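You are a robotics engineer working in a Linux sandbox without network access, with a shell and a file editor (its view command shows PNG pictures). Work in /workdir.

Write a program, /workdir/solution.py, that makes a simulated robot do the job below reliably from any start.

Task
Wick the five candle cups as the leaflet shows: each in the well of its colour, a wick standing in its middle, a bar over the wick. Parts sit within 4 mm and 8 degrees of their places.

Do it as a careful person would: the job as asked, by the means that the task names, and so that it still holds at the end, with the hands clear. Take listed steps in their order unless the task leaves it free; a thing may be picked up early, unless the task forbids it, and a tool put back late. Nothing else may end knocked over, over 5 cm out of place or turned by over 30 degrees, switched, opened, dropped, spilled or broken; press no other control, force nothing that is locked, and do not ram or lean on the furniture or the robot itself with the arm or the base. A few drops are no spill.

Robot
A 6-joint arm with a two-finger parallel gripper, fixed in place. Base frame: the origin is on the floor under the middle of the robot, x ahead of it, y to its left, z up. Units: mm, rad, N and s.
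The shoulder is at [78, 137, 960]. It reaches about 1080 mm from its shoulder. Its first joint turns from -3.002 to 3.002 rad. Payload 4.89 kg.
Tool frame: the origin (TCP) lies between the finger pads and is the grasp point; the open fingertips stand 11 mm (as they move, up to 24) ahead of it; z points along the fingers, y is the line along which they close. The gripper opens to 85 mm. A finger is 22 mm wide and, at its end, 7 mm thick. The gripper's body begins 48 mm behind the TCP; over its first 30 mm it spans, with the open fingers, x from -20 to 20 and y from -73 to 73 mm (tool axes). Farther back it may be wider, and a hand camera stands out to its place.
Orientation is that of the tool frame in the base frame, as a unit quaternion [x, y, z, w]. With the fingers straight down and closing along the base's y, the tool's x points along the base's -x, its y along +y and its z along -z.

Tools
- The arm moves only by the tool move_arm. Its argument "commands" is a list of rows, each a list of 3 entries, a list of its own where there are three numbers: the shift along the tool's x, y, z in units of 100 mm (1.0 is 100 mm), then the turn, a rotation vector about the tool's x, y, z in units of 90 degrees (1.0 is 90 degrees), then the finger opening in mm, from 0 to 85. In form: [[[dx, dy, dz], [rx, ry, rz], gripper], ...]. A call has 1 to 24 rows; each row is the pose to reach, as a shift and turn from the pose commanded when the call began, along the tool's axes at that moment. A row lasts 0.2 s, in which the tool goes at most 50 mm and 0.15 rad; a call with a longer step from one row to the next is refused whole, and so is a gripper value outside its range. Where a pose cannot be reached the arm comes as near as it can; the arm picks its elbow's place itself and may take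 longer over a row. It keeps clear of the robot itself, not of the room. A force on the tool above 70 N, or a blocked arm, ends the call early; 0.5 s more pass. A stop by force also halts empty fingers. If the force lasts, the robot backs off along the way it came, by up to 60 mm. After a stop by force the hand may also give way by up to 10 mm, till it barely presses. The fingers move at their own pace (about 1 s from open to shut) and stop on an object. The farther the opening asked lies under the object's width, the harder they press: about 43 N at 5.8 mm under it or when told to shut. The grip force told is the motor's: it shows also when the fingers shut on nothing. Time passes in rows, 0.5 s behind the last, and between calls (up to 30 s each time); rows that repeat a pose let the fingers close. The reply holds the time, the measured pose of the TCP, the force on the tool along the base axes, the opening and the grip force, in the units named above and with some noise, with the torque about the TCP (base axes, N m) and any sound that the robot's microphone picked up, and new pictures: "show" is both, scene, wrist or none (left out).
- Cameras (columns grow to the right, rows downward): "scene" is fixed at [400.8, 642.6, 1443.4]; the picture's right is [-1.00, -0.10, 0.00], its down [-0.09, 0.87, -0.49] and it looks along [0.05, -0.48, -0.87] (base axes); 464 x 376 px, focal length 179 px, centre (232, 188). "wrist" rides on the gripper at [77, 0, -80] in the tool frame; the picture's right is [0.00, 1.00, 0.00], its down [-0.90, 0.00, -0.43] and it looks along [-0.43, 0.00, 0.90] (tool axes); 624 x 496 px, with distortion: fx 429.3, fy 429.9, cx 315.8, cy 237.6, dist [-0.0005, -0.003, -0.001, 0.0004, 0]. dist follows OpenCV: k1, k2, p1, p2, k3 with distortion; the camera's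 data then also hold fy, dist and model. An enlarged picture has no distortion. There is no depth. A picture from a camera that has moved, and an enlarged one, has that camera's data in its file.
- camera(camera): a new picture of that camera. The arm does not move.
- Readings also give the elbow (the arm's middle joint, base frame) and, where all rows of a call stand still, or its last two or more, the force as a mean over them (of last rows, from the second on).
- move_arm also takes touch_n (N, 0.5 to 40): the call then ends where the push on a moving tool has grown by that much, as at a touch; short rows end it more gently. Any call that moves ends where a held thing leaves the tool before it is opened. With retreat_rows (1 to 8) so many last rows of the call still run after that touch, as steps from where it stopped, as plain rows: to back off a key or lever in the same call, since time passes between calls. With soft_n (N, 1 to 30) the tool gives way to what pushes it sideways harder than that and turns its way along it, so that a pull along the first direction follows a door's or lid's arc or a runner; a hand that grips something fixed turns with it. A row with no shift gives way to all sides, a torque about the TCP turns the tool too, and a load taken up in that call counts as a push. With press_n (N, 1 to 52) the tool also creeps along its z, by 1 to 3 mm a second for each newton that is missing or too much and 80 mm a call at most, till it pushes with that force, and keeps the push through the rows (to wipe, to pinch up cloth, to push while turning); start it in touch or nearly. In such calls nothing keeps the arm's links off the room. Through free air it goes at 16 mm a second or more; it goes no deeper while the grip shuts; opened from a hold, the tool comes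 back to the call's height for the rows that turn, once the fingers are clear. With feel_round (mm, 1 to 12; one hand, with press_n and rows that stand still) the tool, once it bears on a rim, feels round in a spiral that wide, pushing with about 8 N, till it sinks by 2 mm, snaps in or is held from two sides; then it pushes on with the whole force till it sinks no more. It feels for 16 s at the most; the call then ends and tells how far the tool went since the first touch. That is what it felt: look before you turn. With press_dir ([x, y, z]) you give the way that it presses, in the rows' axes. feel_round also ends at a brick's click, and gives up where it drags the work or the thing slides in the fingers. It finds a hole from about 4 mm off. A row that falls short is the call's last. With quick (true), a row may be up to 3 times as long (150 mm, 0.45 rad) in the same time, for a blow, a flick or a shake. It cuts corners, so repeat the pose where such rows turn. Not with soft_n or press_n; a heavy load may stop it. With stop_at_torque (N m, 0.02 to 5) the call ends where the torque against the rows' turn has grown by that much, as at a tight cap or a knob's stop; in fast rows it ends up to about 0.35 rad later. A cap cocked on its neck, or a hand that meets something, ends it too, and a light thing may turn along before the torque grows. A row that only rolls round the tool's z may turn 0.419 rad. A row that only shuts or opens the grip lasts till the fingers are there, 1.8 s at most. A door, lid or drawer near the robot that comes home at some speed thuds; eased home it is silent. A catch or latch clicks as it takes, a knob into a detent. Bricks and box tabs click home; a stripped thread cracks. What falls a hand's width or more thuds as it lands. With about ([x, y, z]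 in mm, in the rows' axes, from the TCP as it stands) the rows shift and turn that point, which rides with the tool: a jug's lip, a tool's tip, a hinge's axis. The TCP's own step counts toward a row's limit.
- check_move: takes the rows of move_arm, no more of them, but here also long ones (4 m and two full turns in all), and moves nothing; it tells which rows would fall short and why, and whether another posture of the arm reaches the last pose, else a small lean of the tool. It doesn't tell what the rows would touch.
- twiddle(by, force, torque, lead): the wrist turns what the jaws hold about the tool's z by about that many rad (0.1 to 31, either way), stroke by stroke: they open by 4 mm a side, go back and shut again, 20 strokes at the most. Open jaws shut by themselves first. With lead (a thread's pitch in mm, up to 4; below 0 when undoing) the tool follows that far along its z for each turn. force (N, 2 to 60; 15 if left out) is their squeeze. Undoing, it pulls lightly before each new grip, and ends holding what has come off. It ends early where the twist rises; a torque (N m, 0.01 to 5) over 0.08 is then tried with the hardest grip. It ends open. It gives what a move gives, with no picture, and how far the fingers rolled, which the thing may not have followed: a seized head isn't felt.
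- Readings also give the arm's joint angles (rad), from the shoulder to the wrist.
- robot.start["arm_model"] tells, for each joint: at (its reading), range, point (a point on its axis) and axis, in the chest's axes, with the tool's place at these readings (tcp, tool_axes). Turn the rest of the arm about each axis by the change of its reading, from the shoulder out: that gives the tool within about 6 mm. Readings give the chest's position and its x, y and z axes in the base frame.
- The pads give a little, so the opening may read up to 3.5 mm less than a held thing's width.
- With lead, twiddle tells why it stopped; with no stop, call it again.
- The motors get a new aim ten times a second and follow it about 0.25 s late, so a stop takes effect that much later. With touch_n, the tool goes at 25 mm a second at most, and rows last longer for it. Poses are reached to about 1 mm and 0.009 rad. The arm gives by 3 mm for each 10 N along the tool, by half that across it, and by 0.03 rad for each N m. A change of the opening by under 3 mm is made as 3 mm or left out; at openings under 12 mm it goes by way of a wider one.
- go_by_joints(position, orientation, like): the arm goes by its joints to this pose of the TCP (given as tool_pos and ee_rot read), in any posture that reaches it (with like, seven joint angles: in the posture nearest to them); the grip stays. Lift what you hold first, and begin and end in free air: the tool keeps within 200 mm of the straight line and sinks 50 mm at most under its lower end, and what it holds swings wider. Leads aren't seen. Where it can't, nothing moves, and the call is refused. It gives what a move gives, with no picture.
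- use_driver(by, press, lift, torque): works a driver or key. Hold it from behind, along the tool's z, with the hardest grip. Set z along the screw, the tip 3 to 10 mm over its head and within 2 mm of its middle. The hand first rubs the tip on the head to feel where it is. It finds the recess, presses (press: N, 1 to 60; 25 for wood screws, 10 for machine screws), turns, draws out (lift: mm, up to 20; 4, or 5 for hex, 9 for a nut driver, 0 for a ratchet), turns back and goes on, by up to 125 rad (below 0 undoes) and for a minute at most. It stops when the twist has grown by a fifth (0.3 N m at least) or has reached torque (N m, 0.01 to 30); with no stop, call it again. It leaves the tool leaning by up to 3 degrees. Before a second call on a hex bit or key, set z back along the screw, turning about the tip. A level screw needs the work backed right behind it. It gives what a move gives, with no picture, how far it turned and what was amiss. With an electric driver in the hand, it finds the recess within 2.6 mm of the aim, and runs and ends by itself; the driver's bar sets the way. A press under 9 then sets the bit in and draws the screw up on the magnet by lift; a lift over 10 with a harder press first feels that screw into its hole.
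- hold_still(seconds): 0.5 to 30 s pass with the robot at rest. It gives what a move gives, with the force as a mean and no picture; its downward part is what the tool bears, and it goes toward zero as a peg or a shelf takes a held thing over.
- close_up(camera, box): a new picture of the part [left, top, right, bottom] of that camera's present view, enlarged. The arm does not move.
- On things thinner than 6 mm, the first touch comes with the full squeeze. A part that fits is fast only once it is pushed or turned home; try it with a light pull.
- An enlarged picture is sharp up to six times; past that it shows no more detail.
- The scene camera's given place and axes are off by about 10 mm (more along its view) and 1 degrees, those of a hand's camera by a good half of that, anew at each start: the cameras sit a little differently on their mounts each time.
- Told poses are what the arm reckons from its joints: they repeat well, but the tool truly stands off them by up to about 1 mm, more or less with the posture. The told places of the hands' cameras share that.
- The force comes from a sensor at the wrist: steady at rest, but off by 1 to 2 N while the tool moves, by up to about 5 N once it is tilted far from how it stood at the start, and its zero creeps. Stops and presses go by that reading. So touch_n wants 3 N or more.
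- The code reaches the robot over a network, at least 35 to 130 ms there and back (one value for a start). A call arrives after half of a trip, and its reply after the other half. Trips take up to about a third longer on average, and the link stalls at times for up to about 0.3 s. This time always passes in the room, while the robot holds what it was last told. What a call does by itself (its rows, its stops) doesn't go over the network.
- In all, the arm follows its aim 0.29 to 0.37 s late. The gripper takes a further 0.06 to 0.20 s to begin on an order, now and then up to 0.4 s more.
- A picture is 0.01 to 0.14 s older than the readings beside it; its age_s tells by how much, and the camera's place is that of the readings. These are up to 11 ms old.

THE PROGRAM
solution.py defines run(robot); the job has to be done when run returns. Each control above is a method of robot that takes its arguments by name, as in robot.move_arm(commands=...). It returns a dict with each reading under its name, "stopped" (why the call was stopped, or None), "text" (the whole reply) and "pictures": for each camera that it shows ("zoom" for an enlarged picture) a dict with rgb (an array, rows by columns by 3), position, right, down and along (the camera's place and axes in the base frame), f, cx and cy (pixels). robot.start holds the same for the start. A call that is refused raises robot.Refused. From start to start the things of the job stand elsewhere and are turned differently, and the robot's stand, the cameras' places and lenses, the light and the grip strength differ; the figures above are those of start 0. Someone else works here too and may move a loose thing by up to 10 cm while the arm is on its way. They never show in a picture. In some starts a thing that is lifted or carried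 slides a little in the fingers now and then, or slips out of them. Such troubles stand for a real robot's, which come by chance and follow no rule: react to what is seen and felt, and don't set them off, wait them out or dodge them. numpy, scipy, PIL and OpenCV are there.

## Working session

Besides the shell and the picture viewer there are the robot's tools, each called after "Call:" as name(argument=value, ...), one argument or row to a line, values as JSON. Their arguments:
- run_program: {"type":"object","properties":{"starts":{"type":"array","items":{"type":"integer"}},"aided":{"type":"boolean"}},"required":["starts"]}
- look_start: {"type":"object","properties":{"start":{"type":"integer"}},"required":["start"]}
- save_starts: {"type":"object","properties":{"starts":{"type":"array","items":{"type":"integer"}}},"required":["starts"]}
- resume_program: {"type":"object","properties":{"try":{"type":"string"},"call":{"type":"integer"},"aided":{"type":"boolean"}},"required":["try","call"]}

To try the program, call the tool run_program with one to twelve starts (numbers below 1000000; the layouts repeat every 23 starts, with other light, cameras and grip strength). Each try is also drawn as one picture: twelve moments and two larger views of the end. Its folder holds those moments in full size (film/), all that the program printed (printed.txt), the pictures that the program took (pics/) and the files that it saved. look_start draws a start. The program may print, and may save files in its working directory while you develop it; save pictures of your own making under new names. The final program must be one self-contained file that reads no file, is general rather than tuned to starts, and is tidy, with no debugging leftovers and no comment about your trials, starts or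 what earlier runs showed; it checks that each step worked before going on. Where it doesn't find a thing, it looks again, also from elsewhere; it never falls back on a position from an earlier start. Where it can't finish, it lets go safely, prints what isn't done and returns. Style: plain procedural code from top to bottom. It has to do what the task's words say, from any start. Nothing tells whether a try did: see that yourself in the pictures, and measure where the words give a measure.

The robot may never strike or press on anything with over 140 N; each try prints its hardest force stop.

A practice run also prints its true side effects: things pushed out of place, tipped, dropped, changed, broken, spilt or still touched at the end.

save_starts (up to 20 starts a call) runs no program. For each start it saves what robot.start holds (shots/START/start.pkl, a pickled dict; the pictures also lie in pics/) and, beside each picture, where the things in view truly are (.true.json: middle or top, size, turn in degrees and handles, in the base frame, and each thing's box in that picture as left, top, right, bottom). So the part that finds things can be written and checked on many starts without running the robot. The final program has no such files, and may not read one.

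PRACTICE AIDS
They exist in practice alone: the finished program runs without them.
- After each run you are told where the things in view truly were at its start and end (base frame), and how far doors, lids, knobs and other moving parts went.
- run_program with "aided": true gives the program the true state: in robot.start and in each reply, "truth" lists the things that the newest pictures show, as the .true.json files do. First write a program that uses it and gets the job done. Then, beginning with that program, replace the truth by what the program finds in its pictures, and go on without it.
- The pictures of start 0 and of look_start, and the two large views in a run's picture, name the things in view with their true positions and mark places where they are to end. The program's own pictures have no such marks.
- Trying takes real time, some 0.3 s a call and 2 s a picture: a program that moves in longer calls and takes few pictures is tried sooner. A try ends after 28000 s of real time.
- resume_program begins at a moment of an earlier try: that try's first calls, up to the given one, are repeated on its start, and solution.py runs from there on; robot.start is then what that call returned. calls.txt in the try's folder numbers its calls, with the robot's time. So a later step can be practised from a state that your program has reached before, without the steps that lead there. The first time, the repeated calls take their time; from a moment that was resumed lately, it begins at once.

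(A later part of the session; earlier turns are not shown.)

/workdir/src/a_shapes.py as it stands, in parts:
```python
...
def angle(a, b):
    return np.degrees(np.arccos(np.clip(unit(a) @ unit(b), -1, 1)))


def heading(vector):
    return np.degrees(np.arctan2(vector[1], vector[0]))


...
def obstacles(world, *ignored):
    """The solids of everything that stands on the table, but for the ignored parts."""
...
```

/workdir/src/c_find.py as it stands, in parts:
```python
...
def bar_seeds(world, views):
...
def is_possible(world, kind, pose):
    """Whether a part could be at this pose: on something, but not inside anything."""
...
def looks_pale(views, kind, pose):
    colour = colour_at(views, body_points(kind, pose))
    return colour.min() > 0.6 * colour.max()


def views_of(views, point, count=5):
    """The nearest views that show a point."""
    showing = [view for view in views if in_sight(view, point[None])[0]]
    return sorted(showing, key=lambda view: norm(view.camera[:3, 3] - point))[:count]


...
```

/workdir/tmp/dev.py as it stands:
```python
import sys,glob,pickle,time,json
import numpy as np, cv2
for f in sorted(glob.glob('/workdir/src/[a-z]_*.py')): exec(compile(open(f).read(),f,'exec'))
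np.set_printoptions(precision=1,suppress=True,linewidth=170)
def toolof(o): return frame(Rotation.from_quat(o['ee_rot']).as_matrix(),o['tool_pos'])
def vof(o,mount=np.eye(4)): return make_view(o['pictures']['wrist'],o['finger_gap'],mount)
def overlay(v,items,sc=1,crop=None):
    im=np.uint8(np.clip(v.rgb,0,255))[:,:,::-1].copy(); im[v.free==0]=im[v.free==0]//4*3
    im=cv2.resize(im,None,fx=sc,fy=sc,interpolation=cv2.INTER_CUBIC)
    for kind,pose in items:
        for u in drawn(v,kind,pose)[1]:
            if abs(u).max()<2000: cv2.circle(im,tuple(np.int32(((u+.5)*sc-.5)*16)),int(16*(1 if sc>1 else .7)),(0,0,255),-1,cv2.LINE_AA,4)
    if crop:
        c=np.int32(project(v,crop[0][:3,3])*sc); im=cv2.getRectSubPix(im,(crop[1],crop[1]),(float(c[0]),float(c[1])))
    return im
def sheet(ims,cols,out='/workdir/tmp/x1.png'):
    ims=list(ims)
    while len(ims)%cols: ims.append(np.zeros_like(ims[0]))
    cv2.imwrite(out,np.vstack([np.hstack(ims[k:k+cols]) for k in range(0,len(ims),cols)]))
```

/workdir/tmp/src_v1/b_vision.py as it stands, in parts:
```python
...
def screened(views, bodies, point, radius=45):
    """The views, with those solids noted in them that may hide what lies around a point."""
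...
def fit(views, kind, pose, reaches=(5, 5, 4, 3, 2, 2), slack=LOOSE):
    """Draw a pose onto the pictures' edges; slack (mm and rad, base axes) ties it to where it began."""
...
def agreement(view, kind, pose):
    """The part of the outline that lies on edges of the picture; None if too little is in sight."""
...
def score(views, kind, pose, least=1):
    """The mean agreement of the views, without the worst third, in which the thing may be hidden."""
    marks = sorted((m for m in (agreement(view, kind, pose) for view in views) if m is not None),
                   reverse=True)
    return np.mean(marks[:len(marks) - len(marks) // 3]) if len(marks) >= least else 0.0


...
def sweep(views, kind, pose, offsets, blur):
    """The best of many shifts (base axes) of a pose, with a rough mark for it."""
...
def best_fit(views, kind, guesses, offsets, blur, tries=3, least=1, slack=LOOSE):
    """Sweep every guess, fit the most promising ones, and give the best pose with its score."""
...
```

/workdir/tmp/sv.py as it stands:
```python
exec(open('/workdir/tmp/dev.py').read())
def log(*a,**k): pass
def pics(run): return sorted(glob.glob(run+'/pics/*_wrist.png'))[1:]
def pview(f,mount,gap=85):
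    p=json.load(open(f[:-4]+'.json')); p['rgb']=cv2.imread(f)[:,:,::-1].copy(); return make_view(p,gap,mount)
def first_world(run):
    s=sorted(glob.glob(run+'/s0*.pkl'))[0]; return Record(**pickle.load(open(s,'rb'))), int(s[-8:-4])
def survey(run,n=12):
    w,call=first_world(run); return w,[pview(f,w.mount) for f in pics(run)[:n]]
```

View /workdir/tmp/x2.png

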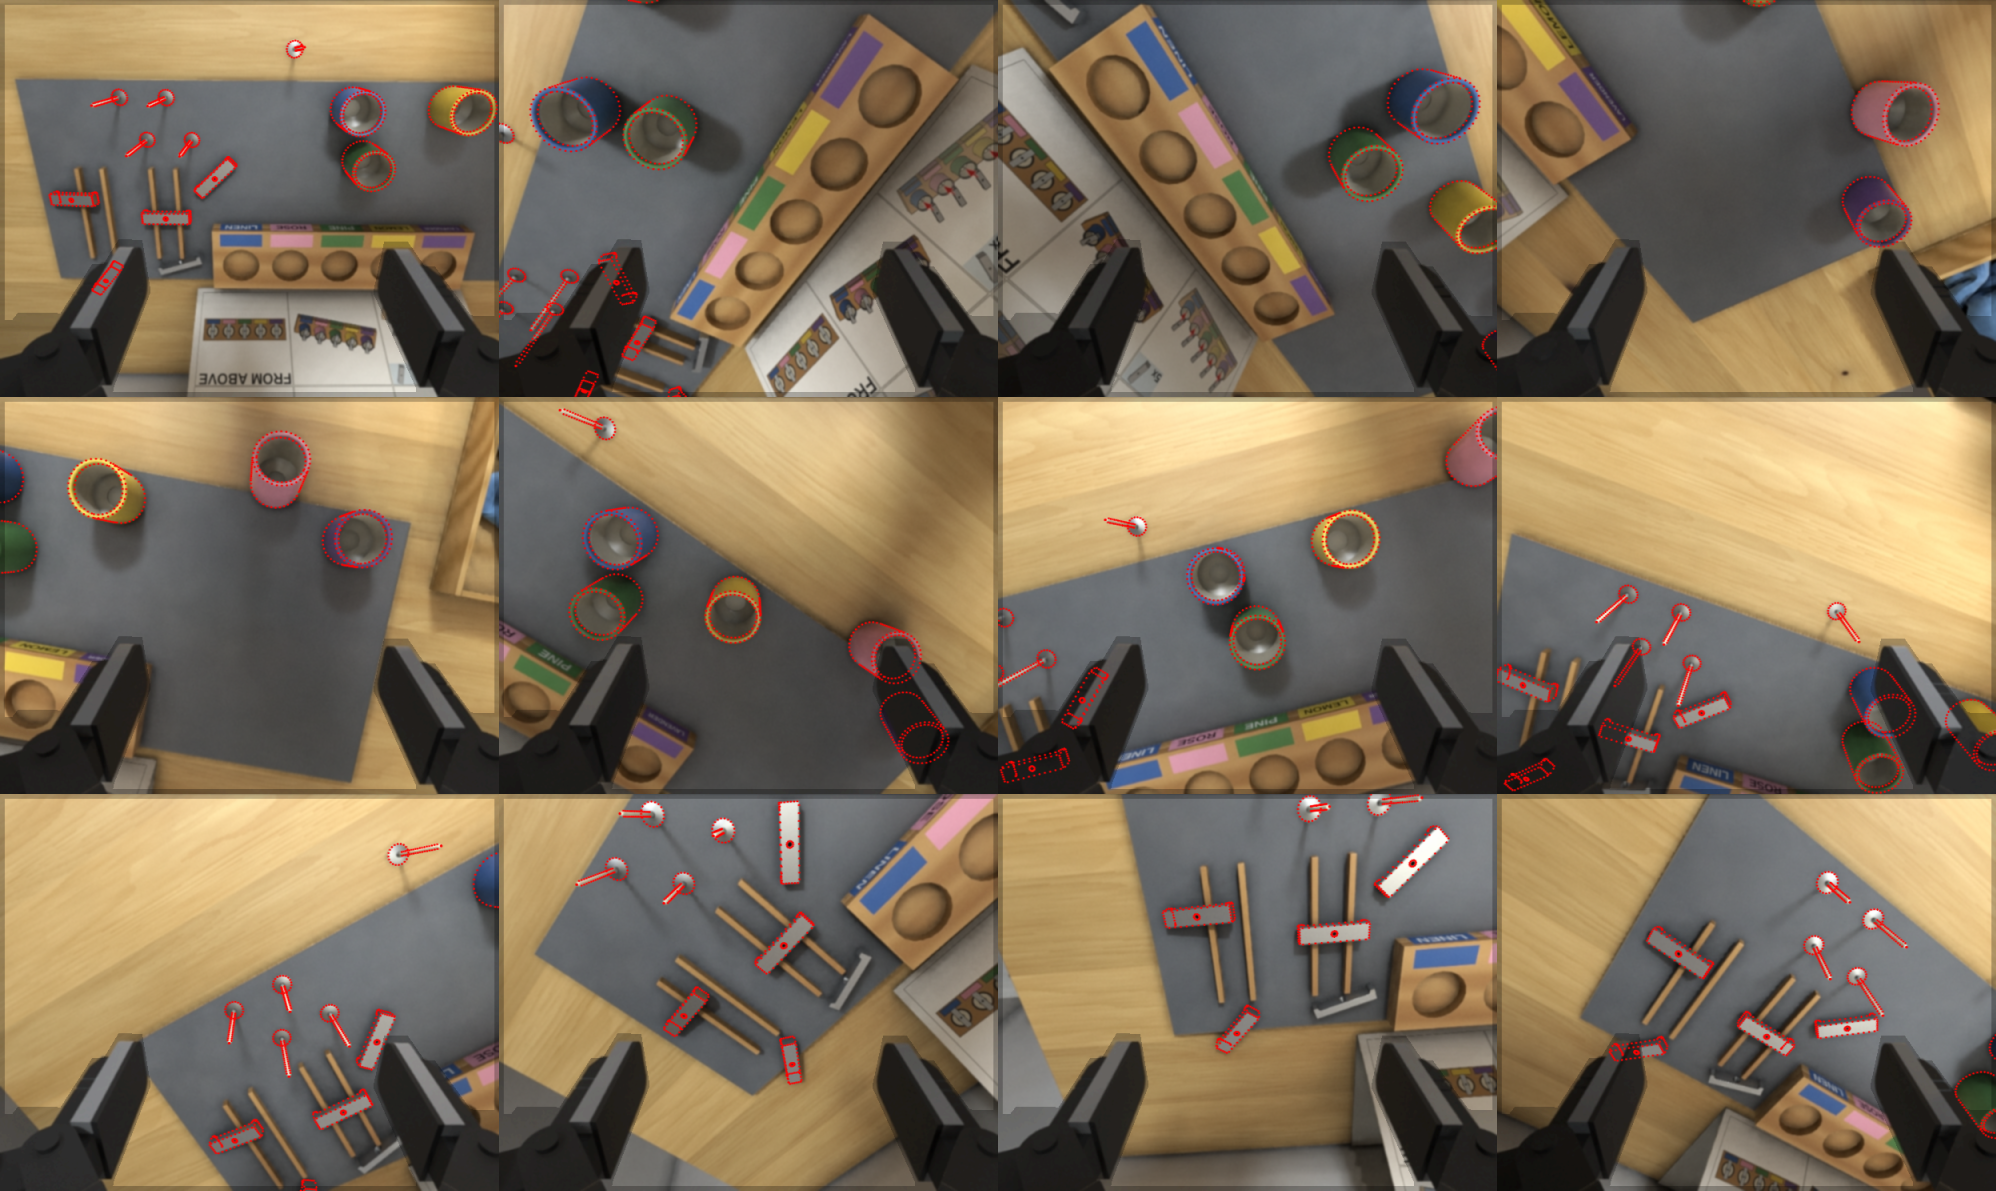

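View /workdir/tmp/x1.png

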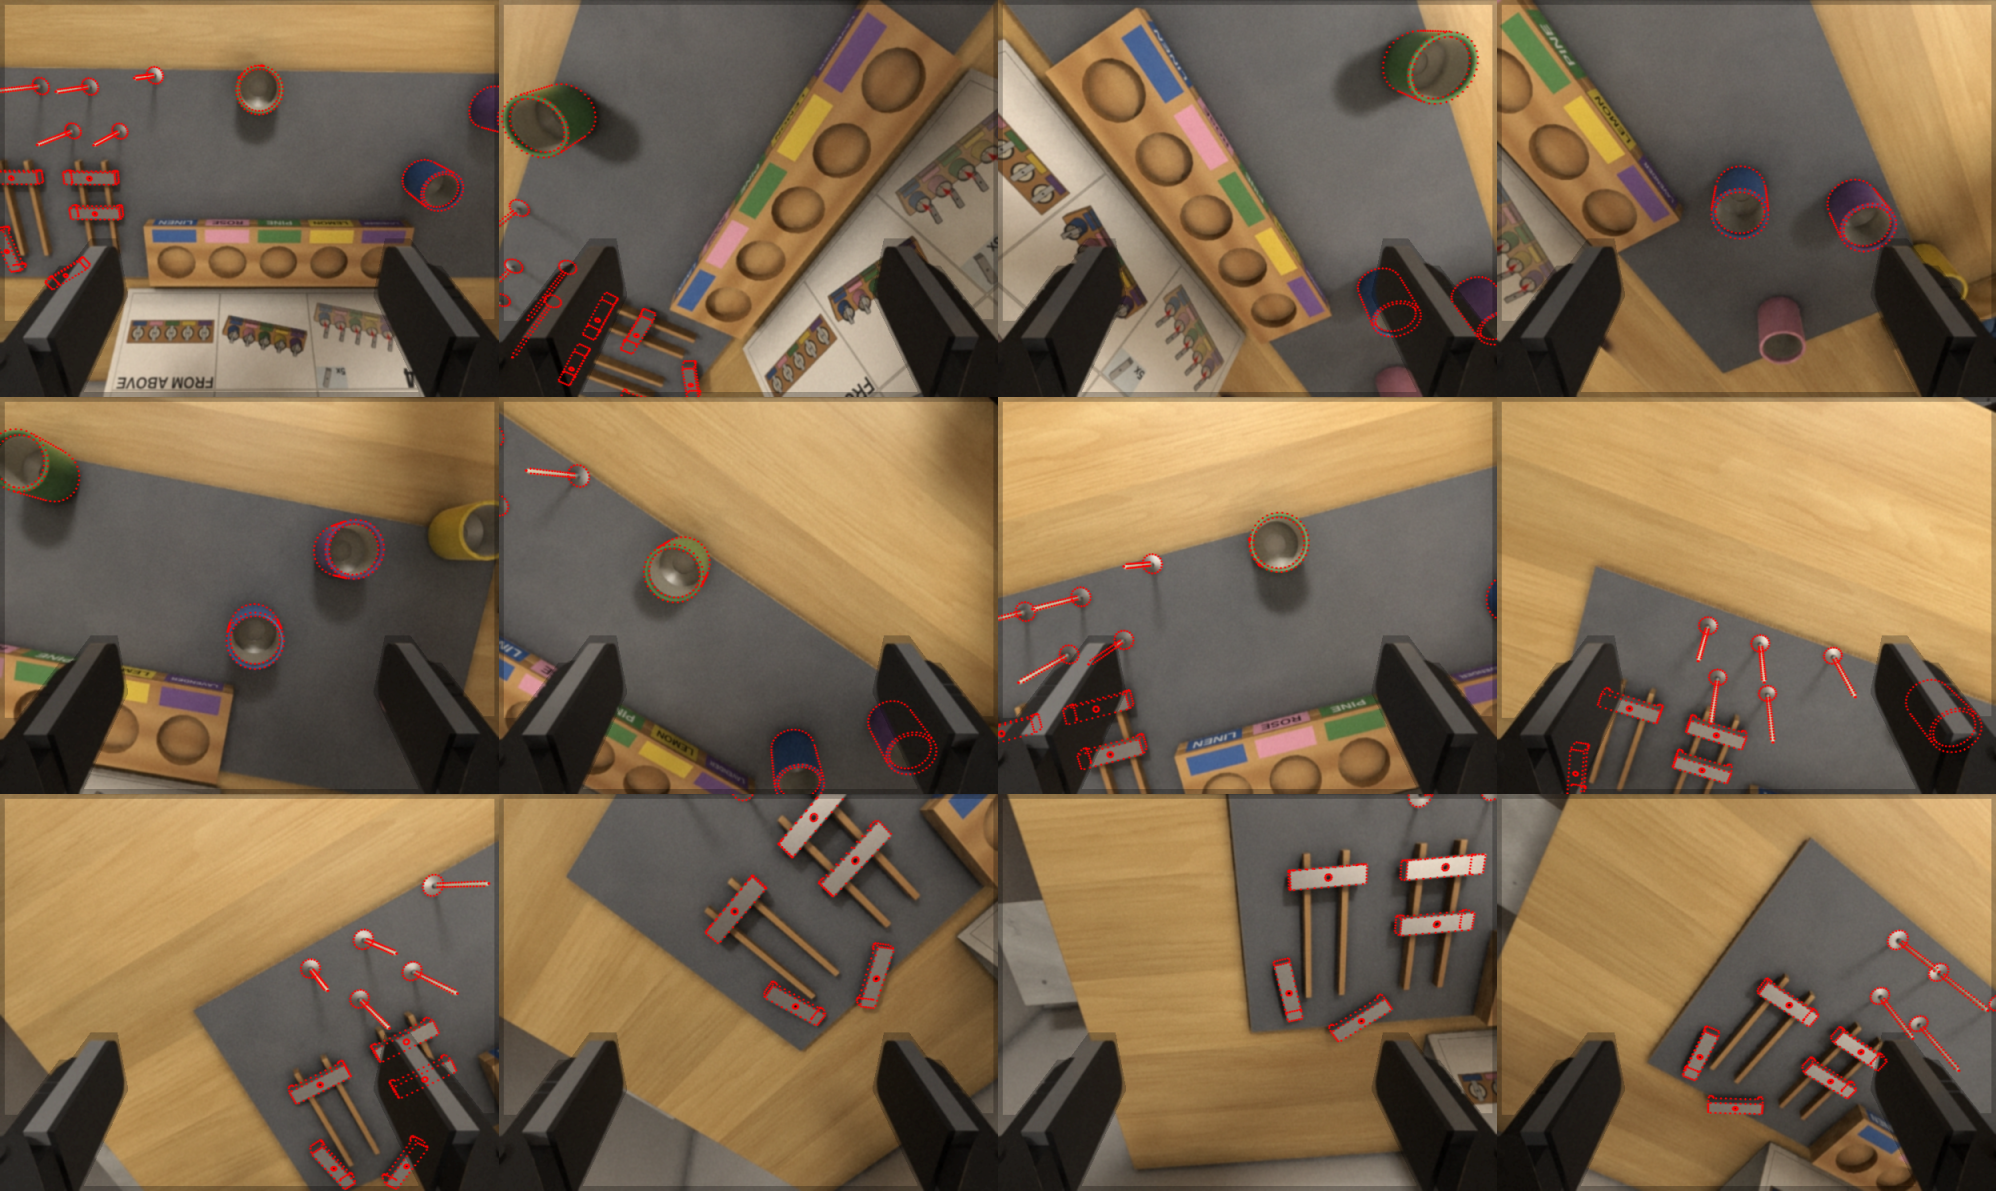

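```bash
cd /workdir; cat > tmp/t12.py <<'E'
exec(open('/workdir/tmp/sv.py').read())
run=sys.argv[1]; P=np.array(eval(sys.argv[2]),float)
w,vs=survey(run); w.parts=[p for p in w.parts if p.kind!='bar']; bodies=obstacles(w)
for k,(g,o) in enumerate(bar_seeds(w,vs)):
    c=g[0][:3,3]
    if norm(c[:2]-P[:2])<35:
        near=screened(views_of(vs,c),bodies,c)
        pose,mark=best_fit(near,'bar',g,o,1.2,tries=4,least=2)
        print(k,c,heading(g[0][:3,0]),len(near),'->',pose[:3,3],'tilt %.0f'%angle(pose[:3,2],Z),'%.2f'%mark,looks_pale(near,'bar',pose),is_possible(w,'bar',pose),[agreement(v,'bar',pose) for v in near])
        sw=sorted(((sweep(near,'bar',x,o,1.2),i) for i,x in enumerate(g)),key=lambda p:-p[0][1])
        for (p,m),i in sw[:9]:
            q=fit(near,'bar',p,(4.4,3.4,4,3,3,2,2)); print('    ',i,'%.3f'%m,q[:3,3],'t%.0f'%angle(q[:3,2],Z),'%.2f'%score(near,'bar',q,2))
print('seeds',k+1)
E
python tmp/t12.py runs/011_start37 '341,700'
```

```text
4 [341.5 700.8 757.4] 22.454882183060082 5 -> [345.6 702.2 755.8] tilt 86 0.46 True True [np.float64(0.38806161931766797), np.float64(0.368661924014984), np.float64(0.4070531623069629), np.float64(0.36306168006298895), np.float64(0.6661283341122932)]
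     8 0.361 [339.3 706.1 759.7] t36 0.38
     10 0.361 [345.6 702.2 755.8] t86 0.46
     9 0.358 [340.9 702.8 755.8] t83 0.42
     2 0.355 [341.5 701.2 757.1] t26 0.40
     3 0.346 [340.7 703.9 756.5] t91 0.47
     4 0.345 [342.2 700.2 756.6] t89 0.60
     14 0.338 [341.8 700.6 762.4] t32 0.38
     15 0.318 [341.1 704.5 761.7] t95 0.32
     7 0.316 [342.7 698.7 759. ] t18 0.36
6 [340.  715.8 757.4] -0.045117816939917475 5 -> [343.3 709.8 749.4] tilt 27 0.28 True False [np.float64(0.22912026962482743), np.float64(0.22469564799332548), np.float64(0.2616641264158114), np.float64(0.41645420439958075), np.float64(0.13707335124834458)]
     14 0.320 [343.3 709.8 749.4] t27 0.28
     1 0.306 [343.8 724.8 748.3] t30 0.25
     13 0.304 [339.8 711.3 762.7] t36 0.20
     0 0.304 [343.2 721.5 748.1] t6 0.25
     15 0.303 [340.1 709.7 749.1] t86 0.32
     16 0.295 [343.8 709.4 749.6] t90 0.32
     12 0.292 [343.4 720.  751.4] t18 0.23
     2 0.284 [344.2 722.8 749.3] t26 0.23
     4 0.283 [345.3 716.7 758.8] t88 0.25
9 [325.  717.3 757.4] -0.045117816939917475 5 -> [323.7 719.8 766.9] tilt 34 0.28 True True [np.float64(0.29628771905097145), np.float64(0.2990356495065165), np.float64(0.21167479758622718), np.float64(0.1404677929603809), np.float64(0.3074654182113126)]
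     13 0.301 [328.  724.5 752.8] t40 0.24
     1 0.296 [323.7 719.8 766.9] t34 0.28
     2 0.265 [324.  719.8 766. ] t39 0.28
     17 0.264 [323.9 719.5 752. ] t161 0.21
     8 0.264 [322.9 721.8 765.3] t31 0.21
     0 0.262 [324.4 722.9 748. ] t4 0.20
     5 0.262 [323.9 726.2 746.2] t169 0.23
     6 0.259 [323.1 717.9 764.5] t8 0.24
     4 0.257 [323.2 718.  756.7] t87 0.22
13 [356.5 672.3 757.4] 97.45488218306008 5 -> [350.3 666.6 758.2] tilt 163 0.26 True False [np.float64(0.33777282483279986), np.float64(0.2033772704976595), np.float64(0.12413273744434779), np.float64(0.2976709374553448), np.float64(0.21488065923200209)]
     12 0.301 [351.8 668.8 752. ] t23 0.22
     17 0.298 [350.3 666.6 758.2] t163 0.26
     14 0.293 [362.5 667.1 757.9] t16 0.26
     13 0.289 [350.2 678.4 758.4] t26 0.23
     0 0.278 [350.9 667.8 756.2] t10 0.30
     2 0.265 [363.3 666.4 762.9] t20 0.23
     5 0.263 [350.2 667.2 758.8] t175 0.25
     6 0.262 [350.7 672.2 756. ] t10 0.26
     1 0.255 [349.8 670.5 749.1] t18 0.22
seeds 27
```

```bash
cd /workdir && wc -l src/*.py && cat src/a_shapes.py src/b_vision.py
```

```text
  257 src/a_shapes.py
  290 src/b_vision.py
  228 src/c_find.py
  209 src/d_motion.py
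  154 src/e_plan.py
  129 src/f_look.py
  289 src/g_job.py
   52 src/z_debug.py
 1608 total
"""Wick five candle cups: cups into the wells of their colours, then wicks, then bars.

Lengths are in mm. A pose is a 4 x 4 matrix in the base frame. A part's own frame lies at its
middle, with z pointing up when it stands as it should.
"""
import itertools
from functools import lru_cache
from types import SimpleNamespace as Record

import cv2
import numpy as np
from numpy.linalg import inv, norm
from scipy.spatial.transform import Rotation

X, Y, Z = np.eye(3)

CAMERA_PLACE = (77, 0, -80)
CAMERA_AXES = np.array([(0, 1, 0), (-0.9028, 0, -0.43), (-0.43, 0, 0.9028)]).T

# The jig's and the board's frames lie in their top faces, with x along their length.
JIG_SIZE = (370, 96, 25)
WELLS = np.array([(72.0 * k, 8, 0) for k in range(-2, 3)])
LABELS = np.array([(72.0 * k, -34, 0.5) for k in range(-2, 3)])
WELL_DEPTH = 12
CUP_FLOOR = 6.5
BOARD_SIZE = (860, 300, 9)
RAILS = [(x, 35, 6) for x in (233, 267, 333, 367)]
RAIL_SIZE = (6, 140, 12)
KINDS = ("cup", "wick", "bar")
HALF_HEIGHT = {"cup": 27.5, "wick": 40, "bar": 6}
ROD_RADIUS = 1.75
BAR_PROFILE = [(33, 6), (-33, 6), (-33, -6), (-28.7, -6), (-27, -2), (27, -2), (28.7, -6), (33, -6)]


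# ---------------------------------------------------------------- poses

def frame(rotation=np.eye(3), position=(0, 0, 0)):
    pose = np.eye(4)
    pose[:3, :3], pose[:3, 3] = rotation, position
    return pose


def shift(*offset):
    return frame(position=offset)


def turn(axis, degrees):
    return frame(Rotation.from_rotvec(np.radians(degrees) * np.asarray(axis)).as_matrix())


def twist(vector):
    return frame(Rotation.from_rotvec(vector[3:]).as_matrix(), vector[:3])


def twist_of(pose):
    return np.r_[pose[:3, 3], Rotation.from_matrix(pose[:3, :3]).as_rotvec()]


def carry(pose, points):
    return np.asarray(points) @ pose[:3, :3].T + pose[:3, 3]


def unit(vector):
    return vector / (norm(vector, axis=-1, keepdims=True) + 1e-12)


def angle(a, b):
    return np.degrees(np.arccos(np.clip(unit(a) @ unit(b), -1, 1)))


def heading(vector):
    return np.degrees(np.arctan2(vector[1], vector[0]))


def distance(a, b):
    return norm(a[:3, 3] - b[:3, 3])


def level_distance(a, b):
    return norm(a[:2, 3] - b[:2, 3])


def about_axis(position, axis):
    """Pose of a round part with this axis; its y is level."""
    return shift(*position) @ turn(Z, heading(axis)) @ turn(Y, angle(axis, Z))


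def grid(*axes):
    return np.array(list(itertools.product(*axes)), float)


def span(half, step):
    return np.arange(-half, half + 0.01, step)


# ---------------------------------------------------------------- outlines
# An outline's row holds a point, the edge's direction and the normals of the two faces there.

def line(a, b, normal, other=None, step=4.0):
    a, b = np.array(a, float), np.array(b, float)
    count = max(2, int(norm(b - a) / step))
    along = (np.arange(count)[:, None] + 0.5) / count
    rest = np.r_[unit(b - a), normal, normal if other is None else other]
    return np.c_[a + along * (b - a), np.tile(rest, (count, 1))]


def ring(centre, radius, count, up=0, out=0):
    """A circle between a face looking up (1) or down (-1) and one looking out (1) or in (-1)."""
    turns = 2 * np.pi * np.arange(count) / count
    spokes = np.c_[np.cos(turns), np.sin(turns), np.zeros(count)]
    return np.c_[centre + radius * spokes, np.cross(Z, spokes),
                 np.tile(up * Z, (count, 1)), out * spokes]


def rectangle(centre, length, width, step):
    corners = centre + np.array([(1, 1, 0), (-1, 1, 0), (-1, -1, 0), (1, -1, 0)]) * (length / 2, width / 2, 0)
    return np.vstack([line(corners[k - 1], corners[k], Z, step=step) for k in range(4)])


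def bar_edges():
    corners = np.array([(x, 0, z) for x, z in BAR_PROFILE])
    normals = unit(np.cross(Y, np.roll(corners, 1, axis=0) - corners)) * -1
    edges = [ring(6 * Z, 2.75, 12, up=1), ring(-2 * Z, 5, 12, up=-1)]
    for k, corner in enumerate(corners):
        edges += [line(corners[k - 1] + side, corner + side, normals[k], side, step=6)
                  for side in (8 * Y, -8 * Y)]
        if corner[2] != -2:
            edges.append(line(corner - 8 * Y, corner + 8 * Y, normals[k], normals[(k + 1) % 8], step=2.5))
    return np.vstack(edges)


def finger_edges():
    """The light strips and the pads' rims of the fully open fingers, in the tool's frame."""
    ends = [((11, 44.15, -24), (11, 44.15, 4)), ((11, 49.25, -24), (11, 49.25, 4)),
            ((11, 44.7, -26.2), (11, 48.6, -26.2)), ((9.7, 44.2, 9.7), (9.7, 48, 9.7)),
            ((-11, 42.6, -20), (-11, 42.6, 4)), ((-6, 42.6, 11), (6, 42.6, 11))]
    return np.vstack([line(a * side, b * side, X, step=norm(a - b) / 8)
                      for a, b in np.array(ends) for side in ((1, 1, 1), (1, -1, 1))])


EDGES = {
    "jig": np.vstack([rectangle(np.zeros(3), *JIG_SIZE[:2], 8)]
                     + [rectangle(label, 60, 20, 6) for label in LABELS]
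                     + [ring(well, 26.65, 24, up=1) for well in WELLS]),
    "board": np.vstack([rectangle(np.zeros(3), *BOARD_SIZE[:2], 12)]
                       + [rectangle(rail + 6 * Z, *RAIL_SIZE[:2], 16) for rail in RAILS]),
    "fingers": finger_edges(),
    "cup": np.vstack([ring(26.9 * Z, 25.7, 36, up=1, out=1), ring(-26.9 * Z, 25.7, 36, up=-1, out=1)]),
    "wick": np.vstack([ring(-39.5 * Z, 9.9, 20, up=up) for up in (1, -1)]),
    "bar": bar_edges(),
}
CUP_LIP = ring(26.9 * Z, 22.5, 36, out=1)
CUP_LINING = ring(22.5 * Z, 22.4, 36, out=-1)


def outline(kind, eye):
    """The edges that show from the point eye, in the thing's own frame."""
    edges = [EDGES[kind]]
    if kind in ("cup", "wick"):
        radius, low, high = (26, -25, 25) if kind == "cup" else (ROD_RADIUS, -33, 38)
        toward = unit(eye * (1, 1, 0))
        side = np.cross(Z, toward)
        sine = radius / max(norm(eye[:2]), radius)
        if sine < 0.9:
            for sign in (1, -1):
                foot = radius * (sine * toward + sign * np.sqrt(1 - sine ** 2) * side)
                edges.append(line(foot + low * Z, foot + high * Z, unit(eye)))
        if kind == "cup" and eye[2] > 40:
            edges += [CUP_LIP, CUP_LINING]
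        if kind == "wick":
            end = 38.6 * Z + 1.4 * np.cross(unit(eye - 40 * Z), side)
            edges.append(line(end - 0.4 * side, end + 0.4 * side, unit(eye), step=0.2))
    edges = np.vstack(edges)
    sight = eye - edges[:, :3]
    return edges[((sight * edges[:, 6:9]).sum(1) > 0) | ((sight * edges[:, 9:]).sum(1) > 0)]


def fingertip(gap):
    """How far the fingertips stand ahead of the TCP at this opening."""
    return np.interp(gap, (0, 16, 35, 52, 66, 85), (23.8, 24.1, 22.9, 20.5, 17.2, 11))


def finger_boxes(gap):
    """Lowest and highest corners of boxes around the finger on the tool's +y side."""
    half, tip = gap / 2, fingertip(gap)
    return [((-11, half, tip - 38), (11, half + 7, tip)),
            ((-7.5, half + 7, tip - 38), (7.5, half + 13, tip - 9)),
            ((-14, half + 1, tip - 62), (14, half + 19, tip - 36)),
            ((-20, half + 12, tip - 85), (20, half + 31 + 0.2 * (85 - gap), tip - 44))]


def extent(kind, pose):
    """The lowest and the highest level of a part."""
    heights = carry(pose, np.vstack([EDGES[kind][:, :3], HALF_HEIGHT[kind] * Z]))[:, 2]
    return heights.min(), heights.max()


# ---------------------------------------------------------------- solids

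def solid(pose, half, radius=0.0, wall=0.0, margin=1.5, comfort=8.0):
    """A box, widened by a radius around its z; with a wall's thickness, only its sides.

    The hand has to stay `margin` away from it, and would rather stay `comfort` farther.
    """
    return Record(inverse=inv(pose), half=np.array(half, float), radius=radius, wall=wall,
                  margin=margin, comfort=comfort)


def gap_to(body, points):
    """How far these points lie outside a solid."""
    beyond = abs(carry(body.inverse, points)) - body.half
    x, y, z = beyond[..., 0], beyond[..., 1], beyond[..., 2]
    side = np.hypot(np.maximum(x, 0), np.maximum(y, 0)) + np.minimum(np.maximum(x, y), 0) - body.radius
    if body.wall:
        side = abs(side + body.wall / 2) - body.wall / 2
    return np.hypot(np.maximum(side, 0), np.maximum(z, 0)) + np.minimum(np.maximum(side, z), 0)


def part_solids(kind, pose):
    if kind == "cup":
        return [solid(pose, (0, 0, 27.5), 26, wall=3.7), solid(pose @ shift(0, 0, -25), (0, 0, 2.5), 26)]
    if kind == "wick":
        return [solid(pose, (0, 0, 40), ROD_RADIUS, margin=6), solid(pose @ shift(0, 0, -39), (0, 0, 1), 10)]
    return [solid(pose @ shift(0, 0, 2), (33, 8, 4))]


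def surroundings(world):
    """The leaflet behind the board, the wall with what hangs on it, and the tray beside the board."""
    leaflet = world.board @ shift(0, 164, -BOARD_SIZE[2]) @ turn(X, -36) @ shift(0, 30, 165)
    return [solid(leaflet, (215, 30, 165), margin=18),
            solid(world.board @ shift(0, 420, 0), (2000, 100, 2000), margin=20),
            solid(world.board @ shift(-620, -180, 0), (150, 260, 102), margin=12)]


def obstacles(world, *ignored):
    """The solids of everything that stands on the table, but for the ignored parts."""
    bodies = [solid(world.jig @ shift(0, 0, -JIG_SIZE[2] / 2), np.array(JIG_SIZE) / 2)]
    bodies += [solid(world.board @ shift(*rail), np.array(RAIL_SIZE) / 2, margin=1, comfort=4)
               for rail in RAILS]
    for part in world.parts:
        if not any(part is other for other in ignored):
            bodies += part_solids(part.kind, part.pose)
    return bodies + surroundings(world)


def close_to(bodies, point, radius):
    return [body for body in bodies if gap_to(body, point) < radius]


def ground(world, points):
    """The height of the table, the board or the jig under these points."""
    points = np.asarray(points, float)
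    heights = np.full(points.shape[:-1], world.board[2, 3] - BOARD_SIZE[2])
    for pose, size in ((world.board, BOARD_SIZE), (world.jig, JIG_SIZE)):
        inside = (abs(carry(inv(pose), points)[..., :2]) < np.array(size[:2]) / 2).all(-1)
        heights = np.where(inside, pose[2, 3], heights)
    return heights

# ---------------------------------------------------------------- pictures

def make_view(picture, gap, mount):
    """An undistorted picture with its edge strengths and the camera's corrected pose."""
    lens = np.array([[picture["f"], 0, picture["cx"]],
                     [0, picture.get("fy", picture["f"]), picture["cy"]], [0, 0, 1]])
    rgb = cv2.undistort(picture["rgb"], lens, np.array(picture.get("dist", np.zeros(5))))
    smooth = cv2.GaussianBlur(rgb.astype(np.float32), (0, 0), 0.7)
    gx, gy = cv2.Sobel(smooth, -1, 1, 0) / 8, cv2.Sobel(smooth, -1, 0, 1) / 8
    axes = Rotation.from_matrix(np.c_[picture["right"], picture["down"], picture["along"]])
    told = frame(axes.as_matrix(), picture["position"])
    view = Record(lens=lens, rgb=smooth, gap=gap, told=told, spread={}, screens=[],
                  tool=told @ inv(frame(CAMERA_AXES, CAMERA_PLACE)),
                  tensor=np.dstack([(gx * gx).sum(2), (gx * gy).sum(2), (gy * gy).sum(2)]))
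    set_mount(view, mount)
    return view


def set_mount(view, mount):
    """Correct the camera's pose and mark the pixels that the fingers leave free."""
    view.camera = view.told @ mount
    view.free = np.zeros(view.rgb.shape[:2], np.uint8)
    view.free[4:-4, 4:-4] = 1
    for (low, high), side in itertools.product(finger_boxes(view.gap), (1, -1)):
        corners = project(view, carry(view.tool, grid(*zip(low, high)) * (1, side, 1)))
        cv2.fillConvexPoly(view.free, cv2.convexHull(corners.astype(np.int32)), 0)
    view.free = cv2.erode(view.free, np.ones((5, 5), np.uint8))


def project(view, points):
    rays = (points - view.camera[:3, 3]) @ (view.camera[:3, :3] @ view.lens.T)
    return rays[..., :2] / np.maximum(rays[..., 2:], 1)


def on_level(view, pixels, height):
    """Where the rays through these pixels meet the level plane at this height."""
    rays = np.c_[pixels, np.ones(len(pixels))] @ inv(view.lens).T @ view.camera[:3, :3].T
    return view.camera[:3, 3] + rays * (height - view.camera[2, 3]) / np.minimum(rays[:, 2:], -0.05)


def sample(image, pixels, mode=cv2.INTER_LINEAR):
    maps = np.atleast_2d(pixels[..., 0]), np.atleast_2d(pixels[..., 1])
    values = cv2.remap(image, maps[0].astype(np.float32), maps[1].astype(np.float32), mode)
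    return values.reshape(pixels.shape[:-1] + image.shape[2:])


def in_sight(view, points):
    return sample(view.free, project(view, points), cv2.INTER_NEAREST) > 0


def hue_and_saturation(rgb):
    hsv = cv2.cvtColor(np.float32(rgb).reshape(-1, 1, 3), cv2.COLOR_RGB2HSV).reshape(np.shape(rgb))
    return hsv[..., 0], hsv[..., 1]


def hue_gap(a, b):
    return abs((a - b + 180) % 360 - 180)


def colour_at(views, points):
    """The median colour of those of the points that the views show."""
    seen = np.vstack([sample(view.rgb, project(view, points))[in_sight(view, points) & unscreened(view, points)]
                      for view in views])
    return np.median(seen, axis=0) if len(seen) else np.zeros(3)


# ---------------------------------------------------------------- fitting outlines to pictures

LOOSE = (10, 10, 10, 0.5, 0.5, 0.5)
FLAT = (20, 20, 0.01, 1e-5, 1e-5, 0.5)
LEAST_SHARE = {"cup": 0.25, "wick": 0.25, "bar": 0.42, "jig": 0.1, "board": 0.1}


def screened(views, bodies, point, radius=45):
    """The views, with those solids noted in them that may hide what lies around a point."""
    copies = []
    for view in views:
        sight = point + np.arange(0, 120, 10)[:, None] * unit(view.camera[:3, 3] - point)
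        screens = [body for body in bodies if gap_to(body, sight).min() < radius]
        copies.append(Record(**{**vars(view), "screens": screens}))
    return copies


def unscreened(view, points):
    sights = points[:, None] + np.arange(3, 110, 3)[:, None] * unit(view.camera[:3, 3] - points)[:, None]
    return np.all([np.ones(len(points))] + [gap_to(body, sights).min(1) > 0.3 for body in view.screens], axis=0)


def drawn(view, kind, pose):
    """The outline's points that no solid hides, their pixels and normals, and the count of all."""
    edges = outline(kind, carry(inv(pose), view.camera[:3, 3]))
    total = len(edges)
    if view.screens:
        edges = edges[unscreened(view, carry(pose, edges[:, :3]))]
    points = carry(pose, edges[:, :3])
    pixels = project(view, points)
    along = unit(project(view, points + 0.1 * edges[:, 3:6] @ pose[:3, :3].T) - pixels)
    return points, pixels, along[:, ::-1] * (-1, 1), total


def strength(tensor, normal):
    """How much steeper the picture is across a line with this normal than along it."""
    nx, ny = normal[..., 0], normal[..., 1]
    across = tensor[..., 0] * nx * nx + 2 * tensor[..., 1] * nx * ny + tensor[..., 2] * ny * ny
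    along = tensor[..., 0] + tensor[..., 2] - across
    return np.maximum(np.sqrt(np.maximum(across, 0)) - np.sqrt(np.maximum(along, 0)), 0)


def evidence(steepness):
    return steepness ** 2 / (steepness ** 2 + 16)


def match(view, kind, pose, reach):
    """For each outline point in sight: the picture's edge within reach (pixels) across it."""
    points, pixels, normals, total = drawn(view, kind, pose)
    if kind != "fingers" and len(points):
        keep = in_sight(view, points)
        points, pixels, normals = points[keep], pixels[keep], normals[keep]
    if len(points) < 6:
        return None
    steps = span(reach + 0.5, 0.5)
    tensor = sample(view.tensor, pixels[:, None] + steps[:, None] * normals[:, None], cv2.INTER_CUBIC)
    profile = strength(tensor, normals[:, None])
    before, here, after = profile[:, :-2], profile[:, 1:-1], profile[:, 2:]
    merit = (here >= before) * (here > after) * evidence(here) * here ** 0.25
    best = np.arange(len(points)), np.argmax(merit * np.exp(-(steps[1:-1] / reach) ** 2), axis=1)
    bend = np.minimum(before[best] - 2 * here[best] + after[best], -1e-6)
    offset = steps[1:-1][best[1]] + np.clip(0.25 * (before[best] - after[best]) / bend, -0.25, 0.25)
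    return Record(points=points, pixels=pixels, normals=normals, offset=offset,
                  weight=evidence(here[best]) * (merit[best] > 0), share=len(points) / total)


def equations(view, found, reach, about):
    """Weighted rows that tell how a twist in the frame `about` moves the outline onto the edges."""
    rays = (found.points - view.camera[:3, 3]) @ view.camera[:3, :3]
    slope = found.normals * np.diag(view.lens)[:2] / rays[:, 2:]
    pull = np.c_[slope, -(slope * rays[:, :2]).sum(1) / rays[:, 2]] @ view.camera[:3, :3].T @ about[:3, :3]
    weight = np.sqrt(found.weight / (1 + (3 * found.offset / reach) ** 2))
    rows = np.c_[pull, np.cross(carry(inv(about), found.points), pull)]
    return rows * weight[:, None], found.offset * weight


def fit(views, kind, pose, reaches=(5, 5, 4, 3, 2, 2), slack=LOOSE):
    """Draw a pose onto the pictures' edges; slack (mm and rad, base axes) ties it to where it began."""
    prior = pose
    stiffness = np.diag(1 / np.array(slack)) @ np.kron(np.eye(2), pose[:3, :3])
    for reach in reaches:
        rows, sides = [stiffness], [stiffness @ twist_of(inv(pose) @ prior)]
        for view in views:
            found = match(view, kind, pose, reach)
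            if found:
                row, side = equations(view, found, reach, pose)
                rows.append(row)
                sides.append(side)
        pose = pose @ twist(np.linalg.lstsq(np.vstack(rows), np.concatenate(sides), rcond=None)[0])
    return pose


def agreement(view, kind, pose):
    """The part of the outline that lies on edges of the picture; None if too little is in sight."""
    found = match(view, kind, pose, 3)
    if not found or found.share < LEAST_SHARE[kind]:
        return None
    leeway = max(0.9, 190 / distance(view.camera, pose))
    return np.mean(found.weight * np.exp(-0.5 * (found.offset / leeway) ** 2))


def score(views, kind, pose, least=1):
    """The mean agreement of the views, without the worst third, in which the thing may be hidden."""
    marks = sorted((m for m in (agreement(view, kind, pose) for view in views) if m is not None),
                   reverse=True)
    return np.mean(marks[:len(marks) - len(marks) // 3]) if len(marks) >= least else 0.0


def coarse_tensor(view, blur):
    """Edge directions with evened-out strength, spread by so many pixels."""
    if blur not in view.spread:
        power = view.tensor[..., :1] + view.tensor[..., 2:]
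        even = view.tensor / (power + 30)
        ridge = np.dstack([even[..., 0] - even[..., 2], 2 * even[..., 1]])
        view.spread[blur] = cv2.GaussianBlur(ridge, (0, 0), blur) * (0.5 + 0.5 * blur)
    return view.spread[blur]


def sweep(views, kind, pose, offsets, blur):
    """The best of many shifts (base axes) of a pose, with a rough mark for it."""
    total, count = np.zeros(len(offsets)), np.full(len(offsets), 20.0)
    for view in views:
        points, _, normals, _ = drawn(view, kind, pose)
        if len(points) == 0:
            continue
        pixels = project(view, points + offsets[:, None])
        doubled = np.c_[normals[:, 0] ** 2 - normals[:, 1] ** 2, 2 * normals[:, 0] * normals[:, 1]]
        free = sample(view.free, pixels, cv2.INTER_NEAREST) if kind != "fingers" else 1.0
        marks = np.clip((sample(coarse_tensor(view, blur), pixels) * doubled).sum(2), 0, 1)
        total += (marks * free).sum(1)
        count += (np.ones_like(marks) * free).sum(1)
    best = np.argmax(total / count)
    return shift(*offsets[best]) @ pose, total[best] / count[best]


def best_fit(views, kind, guesses, offsets, blur, tries=3, least=1, slack=LOOSE):
    """Sweep every guess, fit the most promising ones, and give the best pose with its score."""
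    swept = sorted((sweep(views, kind, guess, offsets, blur) for guess in guesses),
                   key=lambda pair: -pair[1])
    reaches = (2 * blur + 2, 2 * blur + 1, 4, 3, 3, 2, 2)
    poses = [fit(views, kind, pose, reaches, slack=slack) for pose, _ in swept[:tries]]
    return max(((pose, score(views, kind, pose, least)) for pose in poses), key=lambda pair: pair[1])


# ---------------------------------------------------------------- the jig, the camera's mount, the board

def spot_jig(view):
    """A rough pose of the jig from its row of coloured labels, or None."""
    hue, saturation = hue_and_saturation(view.rgb)
    blobs = []
    for low, high in ((44, 70), (80, 170), (190, 245), (250, 310), (315, 368)):
        mask = (hue_gap(hue, (low + high) / 2) < (high - low) / 2) & (saturation > 0.22) & (view.free > 0)
        mask = cv2.morphologyEx(np.uint8(mask), cv2.MORPH_OPEN, np.ones((7, 7), np.uint8))
        _, _, stats, centres = cv2.connectedComponentsWithStats(mask)
        blobs += [(low, centre) for centre, area in zip(centres[1:], stats[1:, 4]) if 200 < area < 6000]
    eye, guesses = view.camera[:3, 3], []
    spots = [(colour, on_level(view, [centre], eye[2] - 1)[0] - eye) for colour, centre in blobs]
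    for (colour, a), (other, b) in itertools.permutations(spots, 2):
        drop = 72 / norm(b - a)
        if colour == other or not 250 < drop < 650:
            continue
        for k in range(4):
            guess = shift(*(eye + drop * a)) @ turn(Z, heading(b - a)) @ shift(*-LABELS[k])
            near = {c for c, spot in spots
                    if norm(carry(guess, LABELS) - eye - drop * spot, axis=1).min() < 12}
            if len(near) >= 3:
                guesses.append(guess)
    if not guesses:
        return None
    offsets = grid(span(6, 3), span(6, 3), span(12, 6))
    pose, mark = best_fit([view], "jig", guesses, offsets, 3, tries=5, slack=(20, 20, 20, 0.02, 0.02, 0.5))
    return pose if mark > 0.4 else None


def centre_on_fingers(views):
    """A shift of the camera's mount that lets the open fingers' outline fall on them."""
    riding = [Record(**{**vars(view), "camera": inv(view.tool) @ view.told}) for view in views]
    axes, pose = riding[0].camera[:3, :3], np.eye(4)
    for offsets, blur in ((grid(span(12, 1), span(12, 1), span(28, 2)), 2.5),
                          (grid(span(2, 0.4), span(2, 0.4), span(4, 0.8)), 1)):
        pose, _ = sweep(riding, "fingers", pose, offsets @ axes.T, blur)
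    return shift(*(-pose[:3, 3] @ axes))


def calibrate(views, jig):
    """The camera's true pose relative to its told one, from the fingers and the jig, and the jig."""
    mount = centre_on_fingers(views)
    for view in views:
        set_mount(view, mount)
    jig, _ = sweep(views, "jig", jig, grid(span(12, 3), span(12, 3), span(24, 3)), 4)
    for reach in (10, 10, 8, 6, 4, 3, 3, 2, 2, 2):
        rows, sides = [np.diag([0.01] * 3 + [1] * 3 + [0.05] * 3 + [20] * 3)], [np.zeros(12)]
        for view in views:
            found = match(view, "jig", jig, reach)
            if found:
                row, side = equations(view, found, reach, jig)
                rows.append(np.c_[row, -equations(view, found, reach, view.camera)[0]])
                sides.append(side)
            row, side = equations(view, match(view, "fingers", view.tool, 3), 3, view.camera)
            rows.append(np.c_[0 * row, -row])
            sides.append(side)
        step = np.linalg.lstsq(np.vstack(rows), np.concatenate(sides), rcond=None)[0]
        jig, mount = jig @ twist(step[:6]), mount @ twist(step[6:])
        for view in views:
            set_mount(view, mount)
    return mount, shift(*jig[:3, 3]) @ turn(Z, heading(jig[:3, 0]))


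def facing_robot(jig):
    """The jig's frame, turned so that its y points away from the robot."""
    return jig if jig[:2, 1] @ jig[:2, 3] > 0 else jig @ turn(Z, 180)


def find_board(views, jig):
    guesses = [facing_robot(jig) @ shift(0, -100, -JIG_SIZE[2]) @ turn(Z, yaw) for yaw in span(8, 2)]
    pose, _ = best_fit(views, "board", guesses, grid(span(120, 8), span(120, 8), [0]), 4, slack=FLAT)
    return shift(*pose[:3, 3]) @ turn(Z, heading(pose[:3, 0]))


def label_colours(views, jig):
    patch = grid(span(20, 10), span(5, 5), [0])
    return np.array([colour_at(views, carry(jig, label + patch)) for label in LABELS])
```

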